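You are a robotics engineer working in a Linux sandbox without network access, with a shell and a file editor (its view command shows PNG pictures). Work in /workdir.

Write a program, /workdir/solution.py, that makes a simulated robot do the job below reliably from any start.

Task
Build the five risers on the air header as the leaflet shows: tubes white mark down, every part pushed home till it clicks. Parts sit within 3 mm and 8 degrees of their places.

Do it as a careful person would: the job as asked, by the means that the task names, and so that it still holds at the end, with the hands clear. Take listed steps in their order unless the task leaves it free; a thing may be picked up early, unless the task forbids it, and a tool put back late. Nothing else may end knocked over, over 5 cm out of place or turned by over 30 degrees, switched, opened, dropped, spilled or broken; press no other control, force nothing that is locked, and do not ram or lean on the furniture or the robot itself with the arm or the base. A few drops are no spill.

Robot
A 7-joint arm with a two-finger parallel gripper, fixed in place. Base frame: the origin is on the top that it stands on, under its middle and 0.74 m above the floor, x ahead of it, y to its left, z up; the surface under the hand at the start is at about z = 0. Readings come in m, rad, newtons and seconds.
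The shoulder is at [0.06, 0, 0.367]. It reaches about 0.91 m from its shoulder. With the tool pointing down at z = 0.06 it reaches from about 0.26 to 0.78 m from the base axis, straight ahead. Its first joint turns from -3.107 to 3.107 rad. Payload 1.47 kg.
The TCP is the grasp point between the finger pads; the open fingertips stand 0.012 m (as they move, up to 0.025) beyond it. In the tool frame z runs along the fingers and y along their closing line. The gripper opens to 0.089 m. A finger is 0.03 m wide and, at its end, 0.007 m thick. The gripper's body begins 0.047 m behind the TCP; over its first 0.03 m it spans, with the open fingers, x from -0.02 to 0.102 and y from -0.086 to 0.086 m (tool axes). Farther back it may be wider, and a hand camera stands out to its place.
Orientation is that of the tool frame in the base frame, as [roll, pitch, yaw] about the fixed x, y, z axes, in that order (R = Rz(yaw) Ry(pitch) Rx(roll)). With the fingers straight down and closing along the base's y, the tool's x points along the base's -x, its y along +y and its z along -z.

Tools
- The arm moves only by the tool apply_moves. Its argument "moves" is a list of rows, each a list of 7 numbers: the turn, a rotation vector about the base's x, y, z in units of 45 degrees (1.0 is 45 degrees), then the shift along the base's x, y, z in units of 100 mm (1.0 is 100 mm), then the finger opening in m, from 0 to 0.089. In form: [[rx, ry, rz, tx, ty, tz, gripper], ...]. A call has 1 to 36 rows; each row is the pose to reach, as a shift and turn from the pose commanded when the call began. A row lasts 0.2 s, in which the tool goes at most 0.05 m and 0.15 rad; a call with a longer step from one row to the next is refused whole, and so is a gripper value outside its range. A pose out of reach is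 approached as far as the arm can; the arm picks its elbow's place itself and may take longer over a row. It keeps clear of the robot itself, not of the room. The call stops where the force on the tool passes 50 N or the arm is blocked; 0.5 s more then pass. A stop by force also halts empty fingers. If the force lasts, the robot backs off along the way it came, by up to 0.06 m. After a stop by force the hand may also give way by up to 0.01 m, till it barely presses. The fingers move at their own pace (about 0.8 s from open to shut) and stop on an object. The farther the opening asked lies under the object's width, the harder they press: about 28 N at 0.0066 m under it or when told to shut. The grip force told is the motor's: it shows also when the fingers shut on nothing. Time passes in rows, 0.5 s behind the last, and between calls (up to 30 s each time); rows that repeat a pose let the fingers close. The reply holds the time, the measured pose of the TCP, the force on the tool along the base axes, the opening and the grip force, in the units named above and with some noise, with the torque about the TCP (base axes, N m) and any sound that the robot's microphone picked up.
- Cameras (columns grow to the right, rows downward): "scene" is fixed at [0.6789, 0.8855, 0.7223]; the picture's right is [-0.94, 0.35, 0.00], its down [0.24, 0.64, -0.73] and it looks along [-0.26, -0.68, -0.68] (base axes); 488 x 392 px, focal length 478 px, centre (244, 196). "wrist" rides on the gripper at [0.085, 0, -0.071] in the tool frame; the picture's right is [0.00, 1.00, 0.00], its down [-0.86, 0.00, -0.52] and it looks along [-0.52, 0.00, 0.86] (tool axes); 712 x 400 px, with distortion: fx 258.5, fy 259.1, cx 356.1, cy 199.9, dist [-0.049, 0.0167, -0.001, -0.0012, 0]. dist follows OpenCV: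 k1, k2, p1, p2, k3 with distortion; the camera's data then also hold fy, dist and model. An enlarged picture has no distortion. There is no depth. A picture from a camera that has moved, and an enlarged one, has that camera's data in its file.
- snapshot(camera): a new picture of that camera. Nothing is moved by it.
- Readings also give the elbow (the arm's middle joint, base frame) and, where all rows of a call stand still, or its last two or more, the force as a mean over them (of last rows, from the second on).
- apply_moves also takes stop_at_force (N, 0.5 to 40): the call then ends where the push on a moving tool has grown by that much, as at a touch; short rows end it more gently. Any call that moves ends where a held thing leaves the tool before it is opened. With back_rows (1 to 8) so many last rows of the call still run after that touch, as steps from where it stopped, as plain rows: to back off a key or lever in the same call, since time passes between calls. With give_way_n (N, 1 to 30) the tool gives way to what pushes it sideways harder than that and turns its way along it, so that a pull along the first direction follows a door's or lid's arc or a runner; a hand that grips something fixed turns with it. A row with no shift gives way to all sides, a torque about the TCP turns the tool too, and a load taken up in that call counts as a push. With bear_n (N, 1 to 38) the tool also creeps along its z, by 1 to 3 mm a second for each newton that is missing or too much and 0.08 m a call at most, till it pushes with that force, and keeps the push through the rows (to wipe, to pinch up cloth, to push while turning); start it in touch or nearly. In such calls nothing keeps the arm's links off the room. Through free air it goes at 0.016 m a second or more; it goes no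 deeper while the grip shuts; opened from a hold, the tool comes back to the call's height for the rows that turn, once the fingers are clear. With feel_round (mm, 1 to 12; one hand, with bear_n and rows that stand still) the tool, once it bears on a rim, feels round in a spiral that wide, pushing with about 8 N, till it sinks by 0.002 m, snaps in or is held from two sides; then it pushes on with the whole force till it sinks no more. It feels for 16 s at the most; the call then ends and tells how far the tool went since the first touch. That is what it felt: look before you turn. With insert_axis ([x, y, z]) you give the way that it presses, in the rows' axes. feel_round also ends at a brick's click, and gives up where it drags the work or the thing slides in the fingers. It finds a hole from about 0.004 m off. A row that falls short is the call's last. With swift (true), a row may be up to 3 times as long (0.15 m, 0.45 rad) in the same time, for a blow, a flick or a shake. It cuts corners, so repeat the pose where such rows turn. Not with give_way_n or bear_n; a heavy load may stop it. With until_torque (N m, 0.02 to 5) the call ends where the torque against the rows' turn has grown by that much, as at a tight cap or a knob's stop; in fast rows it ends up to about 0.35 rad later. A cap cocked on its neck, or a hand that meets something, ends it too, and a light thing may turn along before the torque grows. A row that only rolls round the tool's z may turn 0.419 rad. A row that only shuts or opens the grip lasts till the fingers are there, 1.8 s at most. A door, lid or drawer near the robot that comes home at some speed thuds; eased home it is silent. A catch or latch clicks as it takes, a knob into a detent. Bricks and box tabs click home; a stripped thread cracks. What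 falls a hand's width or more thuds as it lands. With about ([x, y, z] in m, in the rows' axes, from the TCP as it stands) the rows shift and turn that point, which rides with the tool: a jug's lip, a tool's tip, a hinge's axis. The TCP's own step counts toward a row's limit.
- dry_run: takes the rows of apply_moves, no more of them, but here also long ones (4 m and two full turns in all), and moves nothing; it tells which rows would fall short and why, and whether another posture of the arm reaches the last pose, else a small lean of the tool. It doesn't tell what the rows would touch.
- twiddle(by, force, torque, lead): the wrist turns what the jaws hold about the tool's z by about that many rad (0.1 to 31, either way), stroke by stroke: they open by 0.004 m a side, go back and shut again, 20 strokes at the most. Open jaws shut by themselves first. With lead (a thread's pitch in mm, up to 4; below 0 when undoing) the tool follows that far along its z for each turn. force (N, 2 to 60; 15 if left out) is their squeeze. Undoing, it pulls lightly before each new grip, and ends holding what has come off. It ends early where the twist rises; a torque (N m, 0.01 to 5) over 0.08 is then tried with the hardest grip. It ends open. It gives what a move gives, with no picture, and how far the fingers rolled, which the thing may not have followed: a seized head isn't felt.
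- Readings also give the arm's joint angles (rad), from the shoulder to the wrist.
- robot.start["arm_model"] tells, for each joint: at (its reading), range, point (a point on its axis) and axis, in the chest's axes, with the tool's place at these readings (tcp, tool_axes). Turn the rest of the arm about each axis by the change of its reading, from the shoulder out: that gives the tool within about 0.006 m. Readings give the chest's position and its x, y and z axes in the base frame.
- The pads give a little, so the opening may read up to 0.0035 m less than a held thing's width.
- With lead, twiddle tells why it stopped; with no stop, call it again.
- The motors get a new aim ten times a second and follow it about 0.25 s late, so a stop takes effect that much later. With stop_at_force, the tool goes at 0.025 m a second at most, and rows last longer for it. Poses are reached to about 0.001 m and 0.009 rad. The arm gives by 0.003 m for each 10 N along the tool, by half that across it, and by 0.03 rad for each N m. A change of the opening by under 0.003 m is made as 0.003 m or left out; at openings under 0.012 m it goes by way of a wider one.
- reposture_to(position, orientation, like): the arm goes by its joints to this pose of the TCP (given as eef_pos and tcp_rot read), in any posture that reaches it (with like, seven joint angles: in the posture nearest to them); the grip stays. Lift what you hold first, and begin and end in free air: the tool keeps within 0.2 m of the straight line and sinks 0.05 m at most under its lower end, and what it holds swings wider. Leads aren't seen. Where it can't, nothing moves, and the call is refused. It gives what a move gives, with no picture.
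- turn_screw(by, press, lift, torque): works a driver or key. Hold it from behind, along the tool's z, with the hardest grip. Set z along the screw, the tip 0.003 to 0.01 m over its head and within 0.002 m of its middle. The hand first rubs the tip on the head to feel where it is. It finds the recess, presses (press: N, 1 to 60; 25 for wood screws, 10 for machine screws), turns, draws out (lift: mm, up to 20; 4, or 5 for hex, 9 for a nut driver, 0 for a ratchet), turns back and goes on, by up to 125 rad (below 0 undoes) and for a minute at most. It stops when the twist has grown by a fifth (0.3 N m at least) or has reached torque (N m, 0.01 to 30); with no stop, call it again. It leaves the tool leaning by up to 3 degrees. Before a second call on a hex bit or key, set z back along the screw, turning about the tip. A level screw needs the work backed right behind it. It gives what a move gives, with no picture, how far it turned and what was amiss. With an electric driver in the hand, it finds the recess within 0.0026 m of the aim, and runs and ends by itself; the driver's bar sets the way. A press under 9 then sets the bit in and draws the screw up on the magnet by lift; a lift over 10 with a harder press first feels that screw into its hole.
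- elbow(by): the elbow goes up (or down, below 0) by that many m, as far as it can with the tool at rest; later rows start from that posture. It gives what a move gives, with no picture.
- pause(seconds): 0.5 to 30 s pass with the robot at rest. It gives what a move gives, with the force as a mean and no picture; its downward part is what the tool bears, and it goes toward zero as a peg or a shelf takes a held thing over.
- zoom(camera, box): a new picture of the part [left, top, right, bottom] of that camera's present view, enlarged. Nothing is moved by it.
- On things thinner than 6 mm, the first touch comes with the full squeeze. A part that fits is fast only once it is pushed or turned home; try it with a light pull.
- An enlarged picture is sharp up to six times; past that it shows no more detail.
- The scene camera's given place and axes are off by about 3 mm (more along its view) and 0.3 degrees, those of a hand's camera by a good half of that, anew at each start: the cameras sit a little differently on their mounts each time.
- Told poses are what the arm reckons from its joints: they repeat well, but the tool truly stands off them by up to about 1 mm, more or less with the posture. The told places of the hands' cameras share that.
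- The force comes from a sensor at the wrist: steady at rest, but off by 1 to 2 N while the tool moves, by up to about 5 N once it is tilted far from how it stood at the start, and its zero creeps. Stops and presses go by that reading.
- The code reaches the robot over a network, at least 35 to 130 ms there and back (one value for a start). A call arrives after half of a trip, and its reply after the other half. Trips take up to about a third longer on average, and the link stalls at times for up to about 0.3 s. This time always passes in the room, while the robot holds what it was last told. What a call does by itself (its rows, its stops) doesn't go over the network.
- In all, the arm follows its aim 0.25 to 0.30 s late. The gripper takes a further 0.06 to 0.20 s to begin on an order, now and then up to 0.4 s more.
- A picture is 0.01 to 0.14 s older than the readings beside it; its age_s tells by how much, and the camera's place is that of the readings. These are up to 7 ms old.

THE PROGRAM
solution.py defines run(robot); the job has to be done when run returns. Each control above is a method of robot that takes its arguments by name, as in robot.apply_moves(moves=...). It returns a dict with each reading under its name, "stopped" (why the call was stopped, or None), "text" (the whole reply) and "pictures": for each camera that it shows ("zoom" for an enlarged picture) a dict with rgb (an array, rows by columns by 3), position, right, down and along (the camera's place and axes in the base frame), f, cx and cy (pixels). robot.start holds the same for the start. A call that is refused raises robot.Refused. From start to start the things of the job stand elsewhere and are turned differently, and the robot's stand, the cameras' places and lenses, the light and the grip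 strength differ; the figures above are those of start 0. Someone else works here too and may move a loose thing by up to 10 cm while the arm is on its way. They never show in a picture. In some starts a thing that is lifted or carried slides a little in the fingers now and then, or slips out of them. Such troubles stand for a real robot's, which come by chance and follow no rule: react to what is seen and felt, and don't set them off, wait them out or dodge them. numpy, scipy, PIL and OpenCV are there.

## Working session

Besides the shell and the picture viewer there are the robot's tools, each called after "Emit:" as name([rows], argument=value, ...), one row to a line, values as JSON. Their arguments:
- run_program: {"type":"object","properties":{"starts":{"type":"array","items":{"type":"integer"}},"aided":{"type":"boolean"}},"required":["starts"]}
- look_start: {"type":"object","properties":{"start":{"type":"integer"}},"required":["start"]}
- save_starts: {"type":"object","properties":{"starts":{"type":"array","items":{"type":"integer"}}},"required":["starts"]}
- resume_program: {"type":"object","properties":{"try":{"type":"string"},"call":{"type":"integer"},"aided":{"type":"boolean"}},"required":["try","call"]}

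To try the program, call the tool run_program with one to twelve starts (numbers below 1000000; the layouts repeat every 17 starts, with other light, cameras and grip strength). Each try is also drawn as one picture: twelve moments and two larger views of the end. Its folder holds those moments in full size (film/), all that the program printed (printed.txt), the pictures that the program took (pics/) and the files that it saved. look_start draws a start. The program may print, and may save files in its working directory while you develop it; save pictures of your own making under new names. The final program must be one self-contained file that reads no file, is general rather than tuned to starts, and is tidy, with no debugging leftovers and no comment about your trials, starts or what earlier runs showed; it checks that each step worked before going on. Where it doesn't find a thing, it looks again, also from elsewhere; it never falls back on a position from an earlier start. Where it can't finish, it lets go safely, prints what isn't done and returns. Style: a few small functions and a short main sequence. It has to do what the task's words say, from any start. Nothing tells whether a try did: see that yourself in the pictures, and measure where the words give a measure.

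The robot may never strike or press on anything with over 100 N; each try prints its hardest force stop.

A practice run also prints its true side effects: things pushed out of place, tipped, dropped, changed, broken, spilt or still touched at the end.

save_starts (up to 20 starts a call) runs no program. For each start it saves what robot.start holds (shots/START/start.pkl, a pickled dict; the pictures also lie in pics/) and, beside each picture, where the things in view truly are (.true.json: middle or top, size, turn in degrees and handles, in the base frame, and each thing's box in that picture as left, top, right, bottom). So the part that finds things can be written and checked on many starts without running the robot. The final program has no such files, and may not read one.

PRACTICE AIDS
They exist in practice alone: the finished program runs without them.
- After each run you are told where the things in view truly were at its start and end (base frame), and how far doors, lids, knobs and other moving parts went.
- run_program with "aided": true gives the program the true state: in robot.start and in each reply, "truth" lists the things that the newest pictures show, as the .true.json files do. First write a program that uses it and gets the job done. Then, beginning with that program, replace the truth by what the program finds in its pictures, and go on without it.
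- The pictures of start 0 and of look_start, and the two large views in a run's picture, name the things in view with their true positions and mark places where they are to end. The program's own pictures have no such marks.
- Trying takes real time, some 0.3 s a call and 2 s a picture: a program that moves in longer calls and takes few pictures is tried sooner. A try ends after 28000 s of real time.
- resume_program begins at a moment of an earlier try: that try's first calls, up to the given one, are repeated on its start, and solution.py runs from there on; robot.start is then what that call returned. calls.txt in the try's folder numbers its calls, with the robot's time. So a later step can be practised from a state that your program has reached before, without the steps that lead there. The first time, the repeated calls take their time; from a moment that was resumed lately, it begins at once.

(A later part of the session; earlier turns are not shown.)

```bash
cd /workdir && wc -l src/*.py dev/*.py && cat src/10_geo.py src/20_arm.py
```

```text
  150 src/10_geo.py
  193 src/20_arm.py
   89 src/30_things.py
  117 src/40_robot.py
  110 src/50_view.py
  102 src/55_fit.py
  141 src/58_find.py
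   42 dev/base0.py
   25 dev/hook.py
   68 dev/kin0.py
   61 dev/kin1.py
   26 dev/r.py
   21 dev/survey.py
 1145 total
"""Builds the five risers of the leaflet on the air header.

The bench is found in the scene picture and measured with the wrist camera. Each part is then looked at,
picked, checked in the hand, set on its riser and pressed until it clicks. Poses are 4 x 4 matrices in the
base frame; a part's own frame has its origin at the end that goes down and its z along its axis.
"""
import itertools

import cv2
import numpy as np
from scipy.spatial.transform import Rotation

MM = 0.001
X, Y, Z = np.eye(3)
RANDOM = np.random.default_rng(0)


class Setback(Exception):
    """A step did not work; it may work after a new look."""


# ---------------------------------------------------------------- poses and solids

def unit(v):
    return v / (np.linalg.norm(v, axis=-1, keepdims=True) + 1e-12)


def shift(v):
    v = np.asarray(v, float)
    pose = np.tile(np.eye(4), v.shape[:-1] + (1, 1))
    pose[..., :3, 3] = v
    return pose


def turn(axis, angle):
    k = np.zeros((4, 4))
    k[:3, :3] = np.cross(np.eye(3), axis)
    angle = np.asarray(angle, float)[..., None, None]
    return np.eye(4) + np.sin(angle) * k + (1 - np.cos(angle)) * (k @ k)


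def frame(origin, rotation):
    pose = shift(origin)
    pose[..., :3, :3] = rotation
    return pose


def twist(v):
    """The pose for a shift v[:3] and a rotation vector v[3:]."""
    return frame(v[:3], Rotation.from_rotvec(v[3:]).as_matrix())


def between(a, b):
    """Shift and rotation vector, in base axes, that take pose a to pose b."""
    rotation = b[..., :3, :3] @ np.swapaxes(a[..., :3, :3], -1, -2)
    return np.concatenate([b[..., :3, 3] - a[..., :3, 3], Rotation.from_matrix(rotation).as_rotvec()], -1)


def apply(pose, points):
    return points @ np.swapaxes(pose[..., :3, :3], -1, -2) + pose[..., None, :3, 3]


def circle(count):
    return np.arange(count) * 2 * np.pi / count


inv = np.linalg.inv
OTHER, BLUE, RED, GREEN, GOLD, DARK, PALE, UNSEEN = range(8)
STEEL, BORE = 7, 8
SOLID = np.dtype([('pose', float, (4, 4)), ('half', float, 3), ('round', bool), ('colour', int)])


def box(x0, x1, y0, y1, z0, z1):
    """A box from its bounds in mm."""
    low, high = MM * np.array([(x0, y0, z0), (x1, y1, z1)])
    return np.array([(shift((low + high) / 2), (high - low) / 2, False, OTHER)], SOLID)


def rod(z0, z1, radius, colour=OTHER, x=0, y=0):
    """A cylinder along z, in mm."""
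    middle, half = MM * np.array([(x, y, (z0 + z1) / 2), (radius, radius, (z1 - z0) / 2)])
    return np.array([(shift(middle), half, True, colour)], SOLID)


def join(*solids):
    return np.concatenate(solids)


def moved(pose, solids):
    solids = solids.copy()
    solids['pose'] = pose @ solids['pose']
    return solids


def local(solids, points, weight=1):
    """The x, y and z of n points (directions, with weight 0) in each of m solids' frames, as m x n arrays."""
    back = inv(solids['pose']).astype(np.float32)
    points = points.astype(np.float32).T
    return [back[:, i, :3] @ points + weight * back[:, i, 3:] for i in range(3)]


def distances(solids, points):
    """Signed distances from each solid (rows) to each point (columns)."""
    x, y, z = local(solids, points)
    half, is_round = solids['half'].astype(np.float32), solids['round'][:, None]
    a = np.where(is_round, np.sqrt(x * x + y * y), np.abs(x)) - half[:, 0:1]
    b = np.where(is_round, a * 0 - 1, np.abs(y) - half[:, 1:2])
    c = np.abs(z) - half[:, 2:3]
    outside = np.sqrt(sum(np.maximum(d, 0) ** 2 for d in (a, b, c)))
    return outside + np.minimum(np.maximum(np.maximum(a, b), c), 0)


def clearance(solids, poses, balls, horizon=0.03):
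    """For each pose, the least gap between the solids and the balls (x, y, z, radius) that ride with it."""
    middle = balls[:, :3].mean(0, keepdims=True)
    reach = (np.linalg.norm(balls[:, :3] - middle, axis=1) + balls[:, 3]).max()
    flat = poses.reshape(-1, 4, 4)
    gaps = np.full(len(flat), horizon)
    for i in range(0, len(flat), 100):
        near = distances(solids, apply(flat[i:i + 100], middle)[:, 0]) < reach + horizon
        which = i + np.flatnonzero(near.any(0))
        if len(which):
            gap = distances(solids[near.any(1)], apply(flat[which], balls[:, :3]).reshape(-1, 3)).min(0)
            gaps[which] = np.minimum(horizon, (gap.reshape(len(which), -1) - balls[:, 3]).min(1))
    return gaps.reshape(poses.shape[:-2])


def cast(rods, eyes, rays):
    """Range to, and colour of, the first cylinder that each ray meets."""
    (x, y, z), (u, v, w) = local(rods, eyes), local(rods, rays, 0)
    radius, half = rods['half'].astype(np.float32).T[::2, :, None]
    flat = u * u + v * v + 1e-12
    middle = -(x * u + y * v) / flat
    room = (radius ** 2 - (x + middle * u) ** 2 - (y + middle * v) ** 2) / flat
    width, w = np.sqrt(np.maximum(room, 0)), np.where(np.abs(w) < 1e-6, np.float32(1e-6), w)
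    enter = np.maximum(middle - width, -z / w - half / np.abs(w))
    leave = np.minimum(middle + width, -z / w + half / np.abs(w))
    enter[(room < 0) | (enter > leave)] = np.inf
    depth = enter.min(0)
    return depth, np.where(np.isfinite(depth), rods['colour'][enter.argmin(0)], OTHER)


def hull_points(solids):
    """Points round both ends of each solid."""
    ring = np.c_[np.cos(circle(16)), np.sin(circle(16))]
    square = ring / np.abs(ring).max(1, keepdims=True)
    ends = [np.r_[np.c_[shape, -np.ones(16)], np.c_[shape, np.ones(16)]] for shape in (square, ring)]
    return apply(solids['pose'], np.array(ends)[solids['round'].astype(int)] * solids['half'][:, None])


# ---------------------------------------------------------------- the arm's shape and kinematics

SHOULDER, UPPER_ARM = np.array([0.06, 0, 0.367]), np.array([0.0525, 0, 0.293])
FOREARM, WRIST = np.array([-0.0775, 0, 0.3425]), np.array([-0.076, 0, 0.2468])
HALF_TURN = turn(Z, np.pi)
LOW = np.array([-2.9, -1.9, -2.9, 0.6, -2.85, -1.4, -2.85])
HIGH = np.array([2.9, 1.9, 2.9, 2.9, 2.85, 2.4, 2.85])
LINK_BALLS = {link: MM * np.array(balls) for link, balls in {
    1: [(0, 0, 180, 50)],
    2: [(-52, 0, -100, 50), (-30, 55, -70, 44), (0, 55, 0, 48), (0, 10, 0, 50), (0, -30, 0, 50)],
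    3: [(0, -70, 0, 48), (-35, -68, 42, 44), (-70, -65, 85, 44), (-77, 0, 105, 48), (-77, 0, 150, 46)],
    4: [(0, 0, -150, 44), (0, -28, -118, 40), (0, -55, -85, 38), (0, -55, -42, 40), (0, -55, 0, 42)],
    5: [(0, -15, 0, 44), (0, 40, 0, 44), (-38, 32, 0, 42), (-76, 25, 0, 42), (-76, 0, -5, 45), (-76, 0, 30, 45),
        (-76, 0, 62, 45), (-76, 0, 92, 45)]}.items()}
STAND = join(box(-145, 153, -136, 219, 62, 102), rod(0, 70, 105, x=4, y=42), rod(100, 425, 62, x=60),
             rod(100, 1400, 35, x=-90, y=170))
PAD_LENGTH, PAD_HALF_WIDTH, FULL_OPENING = 0.038, 0.0155, 0.089


def fingertip(opening):
    """How far the fingertips stand beyond the TCP."""
    return np.sqrt(0.055 ** 2 - (opening / 2 - 0.009) ** 2) - 0.030


def finger_balls(opening):
    """Balls that fill both fingers up to their knuckles."""
    finger = [(x, y, 0, 0) for x in (-15.5, 0, 15.5) for y in (0, 7)]
    finger += [(x, 3.5, -3.5, 3.5) for x in (-12, -6, 0, 6, 12)]
    finger += [(x, 3.5, z, 3.5) for x in (-12, 12) for z in (-10, -17, -25, -34)]
    finger += [(x, 7, z, 7) for x in (-6, 6) for z in (-14, -23, -32)]
    finger += [(x, 9, -44, 9) for x in (-7, 7)]
    finger = MM * np.array(finger) + (0, opening / 2, fingertip(opening), 0)
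    return np.r_[finger, finger * (1, -1, 1, 1)]


def hand_shape(opening):
    """Boxes round what the wrist camera sees of the hand."""
    near, tip = opening / 2 / MM, fingertip(opening) / MM
    finger = join(box(-16, 16, near, near + 14, tip - 40, tip), box(-16, 16, near - 6, near + 20, tip - 54, tip - 36),
                  box(-14, 14, 20, near + 42, -60, tip - 45))
    return join(finger, moved(HALF_TURN, finger), box(-24, 24, -52, 52, -70, -46))


def palm_balls(opening):
    """Balls that fill the finger linkage, the gripper's body and the camera."""
    wide = np.interp(opening, (0.012, 0.030, 0.089), (58, 65, 86))
    side = [(0, wide - 10, z, 13) for z in (-50, -68)] + [(0, (wide + opening / MM / 2) / 2, -35, 13)]
    side += [(x, y, -56, 12) for x in (-13, 14) for y in (0, 21, 42)] + [(0, 0, -56, 12), (0, 22, -56, 12)]
    side += [(0, y, -80, 29) for y in (0, 28)] + [(x, 24, z, 31) for x in (-12, 3) for z in (-112, -138)]
    side += [(-48, 8, z, 18) for z in (-87, -108)]
    side += [(91, 0, -84, 23), (68, 0, -97, 12), (48, 0, -108, 12)]
    side = MM * np.array(side)
    return np.unique(np.r_[side, side * (1, -1, 1, 1)], axis=0)


def links(q):
    """Frames of the six links and of the tool, for joint angles q[..., 7]."""
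    frames, pose = [], shift(SHOULDER)
    for joint, offset in enumerate((0 * Z, 0 * Z, UPPER_ARM, 0 * Z, 0 * Z, 0 * Z, 0 * Z)):
        before = {4: FOREARM, 6: WRIST}.get(joint, 0 * Z)
        pose = pose @ shift(before) @ turn((Z, Y)[joint % 2], q[..., joint]) @ shift(offset)
        frames.append(pose)
    return frames[:6] + [pose @ HALF_TURN]


def jacobian(frames):
    tool = frames[6][..., :3, 3]
    pivots = [frames[i][..., :3, 3] for i in (0, 1, 1, 3, 4, 5, 6)]
    axes = [frames[i][..., :3, (2, 1)[i % 2]] for i in range(7)]
    return np.stack([np.concatenate([np.cross(a, tool - p), a], -1) for a, p in zip(axes, pivots)], -1)


def allowed(q):
    return ((q > LOW) & (q < HIGH)).all(-1)


def postures(pose, count=40):
    """Joint angles that reach a tool pose, one set for each of many angles of the last joint."""
    def about(axis, angle):
        return turn(axis, angle)[..., :3, :3]

    def within(rotation, v):
        return np.einsum('nji,nj->ni', rotation, v)

    q7, branch = np.repeat(np.linspace(LOW[6], HIGH[6], count), 2), np.tile([1, -1], count)
    hand = (pose @ HALF_TURN)[:3, :3] @ about(Z, -q7)
    span = pose[:3, 3] - hand @ WRIST - SHOULDER
    bend = ((span ** 2).sum(1) - UPPER_ARM @ UPPER_ARM - FOREARM @ FOREARM) / 2
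    with np.errstate(invalid='ignore'):
        q4 = np.arccos(unit(UPPER_ARM) @ unit(FOREARM)) + np.arccos(bend / np.linalg.norm(UPPER_ARM) / np.linalg.norm(FOREARM))
        seen4, seen6 = about(Y, -q4) @ UPPER_ARM + FOREARM, within(hand, span)
        q6 = branch * np.arccos(seen4[:, 2] / np.hypot(seen6[:, 0], seen6[:, 2])) - np.arctan2(seen6[:, 0], seen6[:, 2])
    q6 = (q6 + np.pi) % (2 * np.pi) - np.pi
    wrist = hand @ about(Y, -q6)
    seen5 = within(wrist, span)
    q5 = np.arctan2(-seen5[:, 1] / seen4[:, 0], seen5[:, 0] / seen4[:, 0])
    arm = wrist @ about(Z, -q5) @ about(Y, -q4)
    q = [np.c_[np.arctan2(s * arm[:, 1, 2], s * arm[:, 0, 2]), s * np.arccos(np.clip(arm[:, 2, 2], -1, 1)),
               np.arctan2(s * arm[:, 2, 1], -s * arm[:, 2, 0]), q4, q5, q6, q7] for s in (1, -1)]
    q = np.concatenate(q)
    return q[allowed(q)]


def follow(q, pose):
    """Where the joints go when the tool moves straight to a nearby pose; NaN where they can't follow."""
    start = q
    for _ in range(4):
        frames = links(q)
        j, error = jacobian(frames), between(frames[6], pose)
        jt = np.swapaxes(j, -1, -2)
        q = q + (jt @ np.linalg.solve(j @ jt + 1e-5 * np.eye(6), error[..., None]))[..., 0]
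    good = (np.abs(error).max(-1) < 0.002) & (np.abs(q - start).max(-1) < 0.6) & allowed(q)
    return q, good


def arm_clearance(solids, frames):
    """Least gap between the arm's links and the solids, and between the hand and the upper arm."""
    gaps = [clearance(solids, frames[link], balls) for link, balls in LINK_BALLS.items()]
    hand = apply(frames[6], MM * np.array([(0, 0, -20), (0, 0, -100), (70, 0, -85)]))
    upper = apply(frames[1], MM * np.array([(0, 50, 0), (0, 30, 120), (0, 0, 200), (50, 0, 290)]))
    gaps.append(np.linalg.norm(hand[..., None, :] - upper[..., None, :, :], axis=-1).min((-1, -2)) - 0.13)
    return np.min(gaps, 0)


def hand_clearance(solids, poses, opening):
    return np.minimum(clearance(solids, poses, finger_balls(opening)), clearance(solids, poses, palm_balls(opening)) - 0.003)


def awkwardness(q):
    """A cost that prefers a high elbow, a bent wrist and joints away from their limits."""
    near_limit = np.maximum(0, 0.5 - np.minimum(q - LOW, HIGH - q)).sum(-1)
    elbow = links(q)[2][..., 2, 3]
    return (4 * (0.66 - elbow) + 2 * near_limit + 0.5 * np.clip(0.4 - q[..., 5], 0, 1)
            + 0.6 * np.maximum(0, np.abs(q[..., 0]) - 1.5) + 1.5 * np.clip(-q[..., 1] - 0.5, 0, 1))


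def reach(solids, path, now):
    """The best joint angles for each of a few nearby tool poses, and their cost; None if there are none."""
    q = postures(path[0])
    track = [q]
    for pose in path[1:]:
        if len(q):
            q, good = follow(track[-1], pose)
            track = [earlier[good] for earlier in track + [q]]
            q = track[-1]
    if not len(q):
        return None
    track = np.stack(track, 1)
    gap = arm_clearance(solids, links(track)).min(1)
    cost = awkwardness(track).max(1) + 0.12 * np.abs(track[:, 0] - now).sum(1) + 30 * (0.03 - gap)
    best = np.argmin(np.where(gap > 0.008, cost, np.inf))
    return (track[best], cost[best]) if gap[best] > 0.008 else None


def route(gap, start, goal):
    """Corners of a joint-space path along which gap(q) stays open: straight if possible, else from two random trees."""
    ends, end_gaps = np.array([start, goal]), gap(np.array([start, goal]))

    def free_part(a, b):
        """The farthest point towards b that can be reached from a."""
        q = np.linspace(a, b, 2 + int(np.linalg.norm(b - a) / 0.035))
        from_ends = np.linalg.norm(q[:, None] - ends, axis=-1)
        needed = np.minimum(0.02, (np.minimum(end_gaps - 0.001, 0.7 * end_gaps) + 0.02 * from_ends).min(1))
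        for i in range(0, len(q), 24):
            blocked = np.flatnonzero(gap(q[i:i + 24]) < needed[i:i + 24])
            if len(blocked):
                return q[max(0, i + blocked[0] - 3)]
        return b

    def is_free(a, b):
        return np.array_equal(free_part(a, b), b)

    def grow(tree, target):
        branch = min(tree, key=lambda nodes: np.linalg.norm(nodes[-1] - target))
        tree.append(branch + [free_part(branch[-1], target)])
        return tree[-1][-1]

    if is_free(start, goal):
        return [start, goal]
    trees = [[start]], [[goal]]
    for attempt in range(500):
        near = start + RANDOM.random() * (goal - start) + RANDOM.normal(size=7) * min(1, 0.25 + 0.01 * attempt)
        near[1] *= RANDOM.uniform(0.3, 1)
        reached = grow(trees[attempt % 2], np.clip(near, LOW, HIGH))
        if np.array_equal(grow(trees[1 - attempt % 2], reached), reached):
            nodes, path, i = trees[0][-1] + trees[1][-1][-2::-1], [start], 0
            while i < len(nodes) - 1:
                i = next(k for k in range(len(nodes) - 1, i, -1) if k == i + 1 or is_free(nodes[i], nodes[k]))
                path.append(nodes[i])
            return path
    raise Setback('no free way for the arm')
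```

```bash
cd /workdir && cat src/30_things.py src/40_robot.py
```

```text
# ---------------------------------------------------------------- the workplace and the parts

def collar(length=None):
    """The blue push-in end of a fitting: its lower one, or the upper one of a fitting of that length."""
    end = join(rod(0.6, 2.4, 10.25, BLUE), rod(0, 3, 9.65, BLUE), rod(-0.02, 1, 6.3, BORE), rod(3, 5, 9.3, STEEL))
    return end if length is None else moved(shift(length * MM * Z) @ turn(X, np.pi), end)


def tube(length):
    return join(rod(0, 16, 6.35, BLUE), rod(16, 18, 6.35, PALE), rod(18, length, 6.35, BLUE), rod(-0.02, length + 0.02, 4.5, BORE))


def sideways(height, *rods):
    """Rods that stand out to the front of a fitting."""
    return moved(shift(height * MM * Z) @ turn(X, np.pi / 2), join(*rods))


class Kind:
    """A kind of part.

    sink is how far it overlaps the part below, lean the tilt of its axis when it lies, mark the height of a
    white mark that tells its ends apart, and beacons the colours and heights by which it is first noticed.
    """

    def __init__(self, name, length, body, handle=None, sink=16, lean=90, mark=None, beacons=((BLUE, 1.5),)):
        self.name, self.body, self.handle, self.beacons = name, body, handle, beacons
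        self.length, self.sink, self.lean, self.mark = length * MM, sink * MM, np.radians(lean), mark and mark * MM
        self.rods = body if handle is None else join(body, handle)
        self.middle = shift(self.length / 2 * Z)
        self.end_for_end = self.middle @ turn(Y, np.pi) @ inv(self.middle)

    def resting(self, headings):
        """Poses on the level z = 0, in three groups: lying at these headings, upright and upside down."""
        groups = turn(Z, headings) @ turn(Y, self.lean), turn(Y, [0]), turn(Y, [np.pi])
        return [shift(-apply(poses[0], hull_points(self.body))[..., 2].min() * Z) @ poses for poses in groups]


class Part:
    def __init__(self, kind, pose):
        self.kind, self.pose, self.flipped = kind, pose, False

    @property
    def rods(self):
        return moved(self.pose, self.kind.rods)

    @property
    def middle(self):
        return (self.pose @ self.kind.middle)[:3, 3]


KINDS = {kind.name: kind for kind in (
    Kind('short tube', 52, tube(52), mark=17, beacons=((BLUE, 10), (BLUE, 26))),
    Kind('long tube', 78, tube(78), mark=17, beacons=((BLUE, 10), (BLUE, 39))),
    Kind('green valve', 50, join(collar(), rod(5, 19, 10.4, STEEL), rod(19, 31, 10.4, GREEN), rod(31, 45, 10.4, STEEL),
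                                 collar(50)), mark=23),
    Kind('red valve', 56, join(collar(), rod(5, 51, 10.4, DARK), collar(56)),
         join(sideways(28, rod(5, 13, 7.5, DARK), rod(13, 15, 7, RED)), rod(14, 42, 4.2, RED, y=-18.7))),
    Kind('white valve', 50, join(collar(), rod(5, 45, 10.4, PALE), collar(50)),
         sideways(25, rod(5, 14, 5, GOLD), rod(16.5, 22.5, 6.2, GOLD))),
    Kind('coupler', 60, join(collar(), rod(5, 21.5, 10.4, STEEL), rod(21.5, 35, 8.8, STEEL), rod(35, 57, 9.7, STEEL),
                             rod(57, 60, 9.2, RED), rod(59, 60.02, 6, BORE)), beacons=((BLUE, 1.5), (RED, 58.5))),
    Kind('end cap', 26, join(collar(), rod(5, 26, 10.4, DARK))),
    Kind('silencer', 55, join(collar(), rod(5, 21, 10.4, DARK), rod(21, 32, 9.2, GOLD), rod(32, 44, 8.3, GOLD),
                              rod(44, 55, 7.4, GOLD))),
    Kind('gauge', 44, join(collar(), rod(5, 26, 10.4, STEEL), rod(26, 44, 21, DARK), rod(43, 44.02, 19, PALE)),
         lean=67, beacons=((BLUE, 1.5), (PALE, 44))),
    Kind('dust plug', 19, join(rod(0, 9, 5.4, GOLD), rod(9, 19, 8.7, GOLD)), sink=9, beacons=((GOLD, 12),)))}
RISERS = [('short tube', 'green valve', 'short tube', 'gauge'),
          ('long tube', 'red valve', 'short tube', 'coupler', 'dust plug'),
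          ('long tube', 'end cap'),
          ('long tube', 'red valve', 'short tube', 'coupler', 'dust plug'),
          ('short tube', 'white valve', 'short tube', 'silencer')]

PORTS = [shift((x, 0, 0.052)) for x in (-0.14, -0.07, 0, 0.07, 0.14)]
RACK = [(kind, shift((x, y, 0.005))) for kind, y in (('short tube', -0.03), ('short tube', 0.015), ('long tube', 0.06))
        for x in (-0.2215, -0.2615, -0.3015)]
PORT_COLLARS = join(*[moved(port, collar(0)) for port in PORTS])
HEADER = join(box(-165, 165, -15, 15, 0, 32), box(-196, 174, -9, 9, 7, 25), box(100, 120, -40, 40, 0, 12),
              box(-120, -100, -40, 40, 0, 12), *[moved(port, rod(-20, -3, 12.5)) for port in PORTS], *[moved(port, rod(-3, 0, 10.3)) for port in PORTS])
BOARDS = join(box(-322, -200, -50, 80, 0, 16), box(200, 390, -50, 95, 0, 10))
TABLE = box(-1500, 1500, -1500, 1500, -200, 0)
WORKTOP = box(-600, 800, -320, 500, -100, 100)
ROOM = join(box(440, 630, -50, 105, 0, 25), box(560, 940, 220, 420, 0, 350), box(800, 950, -60, 80, 0, 150),
            box(-190, 1500, 420, 600, 280, 360), box(-1500, 1500, 510, 700, 0, 2000), box(-1200, -950, -1500, 1500, 0, 2000),
            box(-700, -450, -650, -380, 0, 120))
CARD = turn(X, -np.pi / 6)
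LEAFLET = join(moved(CARD, box(-215, 215, -4, 4, 0, 302)), box(-215, 215, 0, 190, 0, 3), box(-215, 215, 145, 195, 0, 255))


# ---------------------------------------------------------------- moving the robot

class Arm:
    """The robot's controls, with poses as matrices."""

    def __init__(self, robot):
        self.robot, self.clicks, self.opening = robot, 0, FULL_OPENING
        self.note(robot.start)
        pictures = robot.start['pictures']
        self.sizes = {camera: np.array(picture['rgb'].shape[1::-1]) for camera, picture in pictures.items()}
        self.focal = pictures['wrist']['f']
        self.camera = inv(self.pose) @ camera_pose(pictures['wrist'])

    def note(self, reply):
        self.reply, self.q = reply, np.array(reply['joint angles'])
        self.pose = frame(reply['eef_pos'], Rotation.from_euler('xyz', reply['tcp_rot']).as_matrix())
        self.clicks += any('heard' in line and 'snap' in line for line in reply['text'].splitlines())
        return reply

    def nudge(self, step, rest=0, pace=0.04, **options):
        """Shifts and turns the tool by step, in rows of at most pace, and rests there for some rows."""
        count = int(np.ceil(max(1e-6, np.linalg.norm(step[:3]) / pace, np.linalg.norm(step[3:]) / 0.14)))
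        shares = np.minimum(1, np.arange(1, count + rest + 1) / count)
        rows = [[*(share * step[3:] * 4 / np.pi).tolist(), *(share * step[:3] * 10).tolist(), float(self.opening)]
                for share in shares]
        return self.note(self.robot.apply_moves(moves=rows, **options))

    def move(self, pose, **options):
        return self.nudge(between(self.pose, pose), **options)

    def grip(self, opening):
        self.opening = min(opening, FULL_OPENING)
        return self.nudge(np.zeros(6))['opening']

    def force(self):
        return np.array(self.nudge(np.zeros(6), rest=1)['mean force'])

    def swing(self, q, pose):
        angles = Rotation.from_matrix(pose[:3, :3]).as_euler('xyz')
        reply = self.note(self.robot.reposture_to(position=pose[:3, 3].tolist(), orientation=angles.tolist(), like=q.tolist()))
        if reply['stopped']:
            raise Setback(reply['stopped'])

    def trace(self, corners, pose):
        """Follows a joint-space path in short swings; False if the arm refuses or strays from it."""
        for a, b in zip(corners, corners[1:]):
            done, stride = 0, 1 / max(1, np.ceil(np.abs(b - a).max() / 0.6))
            while done < 1:
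                for share in np.minimum(1, done + stride * np.array([1.0001, 0.5, 0.25, 1.3])):
                    q = a + share * (b - a)
                    try:
                        self.swing(q, pose if b is corners[-1] and share == 1 else links(q)[6])
                        break
                    except self.robot.Refused:
                        continue
                else:
                    return False
                done = share
                if np.abs(self.q - q).max() > 0.15:
                    return False
        return True

    def travel(self, solids, q, pose, load=None):
        """Takes the arm, and the balls of its load, round the solids to a posture."""
        def gap(angles):
            frames = links(angles)
            gaps = [arm_clearance(solids, frames), hand_clearance(solids, frames[6], max(self.opening, self.reply['opening']))]
            return np.min(gaps + ([] if load is None else [clearance(solids, frames[6], load)]), 0)

        for _ in range(4):
            if self.trace(route(gap, self.q, q), pose) or np.abs(between(self.pose, pose)).max() < 0.004:
                return
        raise Setback('the arm would not take the way planned')

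    def picture(self, camera, middle, zoom):
        """An enlarged picture round a point, given as shares of the camera's width and height."""
        half = 0.5 / zoom
        middle = np.clip(middle, half, 1 - half)
        bounds = np.r_[middle - half, middle + half] * np.tile(self.sizes[camera] - 0.01, 2)
        picture = self.robot.zoom(camera=camera, box=np.maximum(bounds, 0).tolist())['pictures']['zoom']
        return View(picture, self.pose @ self.camera if camera == 'wrist' else camera_pose(picture))

    def close_up(self, point, width):
        """A wrist picture that spans about width at a point."""
        x, y, z = apply(inv(self.pose @ self.camera), point[None])[0]
        size = self.sizes['wrist']
        zoom = np.clip(size[1] * z / self.focal / width, 1, 6)
        return self.picture('wrist', 0.5 + self.focal * np.array([x, y]) / z / size, zoom)

    def panorama(self):
        """All that the wrist camera sees, in four enlarged pictures."""
        return [self.picture('wrist', np.array(middle), 2) for middle in itertools.product((0.25, 0.75), repeat=2)]

    def overlook(self, solids, point, distance, lean, earlier=()):
        """Takes the wrist camera to look at a point, turned as differently from earlier tool poses as is easy."""
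        poses = np.array([shift(point) @ turn(Z, side) @ turn(Y, tilt) @ turn(Z, roll - side) @ turn(X, np.pi)
                          @ shift(-distance * Z) @ inv(self.camera)
                          for tilt in (lean, lean + 0.35) for side in circle(8) for roll in circle(8)])
        eyes = (poses @ self.camera)[:, :3, 3]
        sight = shift(point + np.linspace(0.3, 1, 12)[:, None, None] * (eyes - point))
        poses = poses[(clearance(solids, sight, np.zeros((1, 4))).min(0) > 0.012)
                      & (hand_clearance(solids, poses, self.opening) > 0.02)]
        options = []
        for pose in poses[RANDOM.permutation(len(poses))]:
            found = reach(solids, [pose], self.q)
            if found:
                novelty = min([1.6] + [np.linalg.norm(between(other, pose)[3:]) for other in earlier])
                aslant = np.linalg.norm((pose @ self.camera)[:2, 2])
                options.append((found[1] - 1.5 * novelty + 2 * aslant, found[0][0], pose))
            if len(options) == 40:
                break
        if not options:
            raise Setback('no place to look from')
        self.travel(solids, *min(options, key=lambda option: option[0])[1:])
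        self.nudge(np.zeros(6))
```

```bash
cd /workdir && cat src/50_view.py src/55_fit.py
```

```text
# ---------------------------------------------------------------- pictures

def camera_pose(picture):
    axes = Rotation.from_matrix(np.c_[picture['right'], picture['down'], picture['along']])
    return frame(picture['position'], axes.as_matrix())


def colour_labels(rgb):
    """The colour class of each pixel; the wooden table is OTHER."""
    red, green, blue = np.moveaxis(np.log(rgb + 8), -1, 0)
    warm, yellow, light = red - green, green - blue, rgb.max(-1)
    dim = light / np.clip(np.percentile(light[::4, ::4], 80), 120, 255)
    tests = {BLUE: (warm + yellow < -0.3) & (yellow < 0.08), GREEN: (warm < -0.2) & (yellow > 0.08),
             RED: (warm > 0.45) & (yellow < 0.1 + 0.25 * warm), GOLD: (yellow > 0.59) & (warm < 0.5) & (light > 50),
             DARK: dim < np.where(warm + yellow < 0.35, 0.48, 0.25), PALE: warm + yellow < 0.25}
    return np.select(list(tests.values()), list(tests), OTHER).astype(np.uint8)


class View:
    """A picture without distortion, and where it was taken from."""

    def __init__(self, picture, pose):
        self.pose, self.focal, self.centre = pose, picture['f'], np.array([picture['cx'], picture['cy']]) - 0.5
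        self.smooth = cv2.GaussianBlur(picture['rgb'].astype(np.float32), (0, 0), 0.7)
        self.labels = colour_labels(self.smooth)
        self.unexplained = self.labels.copy()

    @property
    def eye(self):
        return self.pose[:3, 3]

    def project(self, points):
        seen = (points - self.eye) @ self.pose[:3, :3]
        return self.centre + self.focal * seen[..., :2] / np.maximum(seen[..., 2:], 1e-3)

    def rays(self, pixels):
        flat = (pixels - self.centre) / self.focal
        return unit(np.concatenate([flat, np.ones_like(flat[..., :1])], -1)) @ self.pose[:3, :3].T

    def label_at(self, pixels, labels=None):
        labels = self.labels if labels is None else labels
        u, v = np.moveaxis(np.rint(pixels).astype(int), -1, 0)
        inside = (u >= 0) & (v >= 0) & (u < labels.shape[1]) & (v < labels.shape[0])
        return np.where(inside, labels[v * inside, u * inside], UNSEEN)

    def shows(self, point):
        pixel, size = self.project(point), np.array(self.labels.shape[::-1])
        return (np.abs(pixel - size / 2) < size / 2 + 0.02 * self.focal / np.linalg.norm(point - self.eye)).all()

    def explain(self, solids, margin):
        """Marks what the solids, grown by a margin, cover in the picture as known."""
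        solids = solids.copy()
        solids['half'] += margin
        for points in hull_points(solids):
            points = np.linspace(points[:16], points[16:], 12).reshape(-1, 3)
            points = points[(points - self.eye) @ self.pose[:3, 2] > 0.02]
            if len(points) > 2:
                cv2.fillConvexPoly(self.unexplained, cv2.convexHull(np.rint(self.project(points)).astype(np.int32)), UNSEEN)

    def on_level(self, pixels, height):
        rays = self.rays(pixels)
        return self.eye + rays * (height - self.eye[2]) / np.minimum(rays[..., 2:], -0.05)


# ---------------------------------------------------------------- finding the bench and the leaflet

def on_table(spots):
    """Poses for rows of x, y and heading."""
    return shift(spots * (1, 1, 0)) @ turn(Z, spots[..., 2])


def match(view, marks, spots):
    """The place on the table, near one of the spots, where marks (point, colour, weight) fit best, and how well."""
    points, colours, weights = (np.array(column) for column in zip(*marks))

    def score(tried):
        return (view.label_at(view.project(apply(on_table(tried), points))) == colours) @ weights / weights.clip(0).sum()

    best = spots[np.concatenate([score(some) for some in np.array_split(spots, 1 + len(spots) // 5000)]).argmax()]
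    for spread in (1, 0.7, 0.5):
        tried = best + spread * RANDOM.normal(size=(1500, 3)) * (0.004, 0.004, 0.02)
        scores = score(tried)
        best = tried[np.argsort(-scores)[:30]].mean(0)
    return on_table(best), scores.max()


def find_bench(view):
    """The header's frame, from the pattern of its blue ports and the tubes in the rack."""
    rim = 0.008 * np.c_[np.cos(circle(4)), np.sin(circle(4)), np.zeros(4)]
    marks = [(point, BLUE, 1) for port in PORTS for point in apply(port, rim - 0.001 * Z)]
    marks += [(port[:3, 3] + side * 0.03 * X, BLUE, -2) for port in PORTS for side in (-1, 1)]
    marks += [(slot[:3, 3] + height * Z, BLUE, 1) for _, slot in RACK for height in (0.028, 0.046)]
    blue = np.argwhere(view.labels == BLUE)[::3, ::-1]
    middles = view.on_level(blue, 0.05)[:, :2]
    spots = [(x, y, heading) for x, y in middles[np.linalg.norm(middles, axis=1) < 1] for heading in circle(180)]
    return match(view, marks, np.array(spots + [(0, 0, 0)]))


def find_leaflet(view, bench):
    """The frame of the leaflet's lower edge, from the risers drawn on it."""
    drawn = {BLUE: [(-185, 53), (-185, 137), (-103, 60), (-103, 80), (-103, 169), (-22, 58), (-22, 78), (61, 60), (61, 80),
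                    (61, 169), (143, 53), (143, 137)],
             DARK: [(-185, 175), (-100, 129), (63, 129), (-22, 113), (143, 158)], GOLD: [(-103, 239), (61, 239)],
             PALE: [(-200, 230), (-150, 230), (-22, 160), (-22, 220), (20, 190), (190, 240)]}
    marks = [(apply(CARD, MM * np.array([(x, 0, z)]))[0], colour, 1) for colour in drawn for x, z in drawn[colour]]
    spots = np.mgrid[-0.3:0.2:0.006, 0.04:0.42:0.006, -0.6:0.6:0.04].reshape(3, -1).T
    spots = np.c_[apply(bench, spots * (1, 1, 0))[:, :2], spots[:, 2] + np.arctan2(bench[1, 0], bench[0, 0])]
    return match(view, marks, spots)


# ---------------------------------------------------------------- fitting models to edges

# How well a surface of a colour (rows) goes with a pixel's class (columns).
#                    OTHER BLUE RED GREEN GOLD DARK PALE UNSEEN
MATCHES = np.array([[1.0, 0.2, 0.3, 0.3, 0.3, 0.8, 0.7, 0],      # OTHER
                    [0.0, 1.0, 0.0, 0.0, 0.0, 0.1, 0.1, 0],      # BLUE
                    [0.1, 0.0, 1.0, 0.0, 0.0, 0.1, 0.0, 0],      # RED
                    [0.0, 0.0, 0.0, 1.0, 0.0, 0.1, 0.4, 0],      # GREEN
                    [0.3, 0.0, 0.0, 0.0, 1.0, 0.1, 0.1, 0],      # GOLD
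                    [0.1, 0.1, 0.4, 0.0, 0.0, 1.0, 0.3, 0],      # DARK
                    [0.3, 0.0, 0.0, 0.0, 0.3, 0.1, 1.0, 0],      # PALE
                    [0.45, 0.1, 0.0, 0.0, 0.2, 0.35, 1.0, 0],    # STEEL
                    [0.1, 0.8, 0.6, 0.0, 0.0, 1.0, 0.3, 0]])     # BORE


def contours(rods, eye):
    """Points on the cylinders' rims and flanks, the direction of the contour there, and a weight."""
    radius, half = rods['half'][:, :1], rods['half'][:, 2:]
    x, y, _ = local(rods, eye[None])
    aside = np.arccos(np.minimum(1, radius / (np.hypot(x, y) + 1e-9)))
    flanks = np.repeat(np.arctan2(y, x) + aside * (1, -1), 8, axis=1)
    angles = np.c_[np.tile(circle(32), (len(rods), 2)), flanks]
    heights = half * np.r_[np.repeat((-1, 1), 32), np.tile(np.linspace(-0.8, 0.8, 8), 2)]
    on_rim = np.arange(80) < 64
    points = np.stack([radius * np.cos(angles), radius * np.sin(angles), heights], -1)
    along = np.stack([-np.sin(angles) * on_rim, np.cos(angles) * on_rim, 0 * angles + ~on_rim], -1)
    weights = np.minimum(1, np.where(on_rim, radius * 100, half * 150))
    points, ahead = apply(rods['pose'], points), apply(rods['pose'], points + 1e-4 * along)
    return points.reshape(-1, 3), ahead.reshape(-1, 3), weights.ravel()


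def edges(view, rods, span):
    """Looks for the model's edges within span: points, the ways across, how far off each edge lies, and weights."""
    points, ahead, weights = contours(rods, view.eye)
    pixels, depth = view.project(points), (points - view.eye) @ view.pose[:3, 2]
    across = unit(view.project(ahead) - pixels)[:, ::-1] * (1, -1)
    scale = view.focal / max(0.03, np.median(depth))
    (near_a, side_a), (near_b, side_b) = (cast(rods, view.eye[None], view.rays(pixels + way * 0.00025 * scale * across))
                                          for way in (-1, 1))
    shown = ((side_a != side_b) & (np.maximum(side_a, side_b) != BORE)
             & (np.minimum(near_a, near_b) > np.linalg.norm(points - view.eye, axis=1) - 0.0025)
             & (view.label_at(pixels) != UNSEEN) & (depth > 0.03))
    points, weights, pixels, depth, across, side_a, side_b = (
        values[shown] for values in (points, weights, pixels, depth, across, side_a, side_b))
    if not len(points):
        return points, points, weights, weights
    gap, limit = int(np.clip(0.0007 * scale, 2, 5)), int(span * scale) + 2
    steps = np.arange(-limit - gap, limit + gap + 1)
    lines = (pixels[:, None] + steps[:, None] * across[:, None]).astype(np.float32)
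    profile = cv2.remap(view.smooth, lines, None, cv2.INTER_LINEAR, borderMode=cv2.BORDER_REPLICATE)
    slope = np.linalg.norm(np.gradient(profile, axis=1), axis=-1)
    before, here, after = (slope[:, gap + i:len(steps) - gap + i] for i in (-1, 0, 1))
    labels = view.label_at(lines)
    label_a, label_b = labels[:, :-2 * gap], labels[:, 2 * gap:]
    merit = (np.sqrt(np.minimum(1, here / 20)) * (here >= before) * (here > after) * np.where(label_a == label_b, 0.25, 1)
             * MATCHES[side_a[:, None], label_a] * MATCHES[side_b[:, None], label_b] * (1 - 0.4 * np.abs(steps[gap:-gap]) / limit))
    best = np.arange(len(points)), merit.argmax(1)
    fine = 0.5 * (after[best] - before[best]) / np.maximum(2 * here[best] - before[best] - after[best], 1e-3)
    offsets = (best[1] - limit + fine.clip(-0.5, 0.5)) * depth / view.focal
    ways = np.c_[across, -(across * (pixels - view.centre)).sum(1) / view.focal] @ view.pose[:3, :3].T
    trust = merit[best] ** 2 / (1 + (offsets / max(0.3 * span, 0.4 / scale)) ** 2)
    return points, ways, offsets, weights * trust * min(1, scale / 4000)


def levers(points, ways, pose):
    """How the edges shift with a twist of a pose, in its own axes."""
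    return np.c_[ways @ pose[:3, :3], np.cross(points - pose[:3, 3], ways) @ pose[:3, :3]]


def solve(rows, offsets, weights, drift, leeway):
    """A weighted least-squares step; leeway says how far each unknown may stray from its first guess."""
    hold = (0.0004 / np.asarray(leeway)) ** 2
    return np.linalg.solve(rows.T * weights @ rows + np.diag(hold), rows.T @ (weights * offsets) - hold * drift)


def fit(views, kind, pose, spans=(4, 4, 3, 2, 1.5, 1, 0.7), play=0.005, tip=0.2):
    """The pose of a part at which its edges lie on those in the views; it may shift by about play and tilt by about tip."""
    drift, tip = np.zeros(6), tip if kind.length > 0.02 else tip / 40
    for span in spans:
        found = [edges(view, moved(pose, kind.rods), span * MM) for view in views]
        points, ways, offsets, weights = (np.concatenate(column) for column in zip(*found))
        middle = shift((pose @ kind.middle)[:3, 3])
        step = solve(levers(points, ways, middle), offsets, weights, drift, (play, play, play, tip, tip, 0.2))
        pose, drift = middle @ twist(step) @ inv(middle) @ pose, drift + step
    return pose


def calibrate(shots, bench, camera):
    """The bench's pose and the camera's place on the tool, from pairs of a tool pose and a view of the ports."""
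    drift, leeway = np.zeros(12), (0.02, 0.02, 0.0004, 1e-5, 1e-5, 0.05, 0.0012, 0.0012, 0.002, 0.003, 0.003, 0.003)
    for span in (5, 5, 4, 3, 2, 1.5, 1, 1):
        found = []
        for tool, view in shots:
            view.pose = tool @ camera
            points, ways, offsets, weights = edges(view, moved(bench, PORT_COLLARS), span * MM)
            found.append((np.c_[levers(points, ways, bench), -levers(points, ways, view.pose)], offsets, weights))
        rows, offsets, weights = (np.concatenate(column) for column in zip(*found))
        step = solve(rows, offsets, weights / 12, drift, leeway)
        bench, camera, drift = bench @ twist(step[:6]), camera @ twist(step[6:]), drift + step
    return bench, camera, weights.sum()
```

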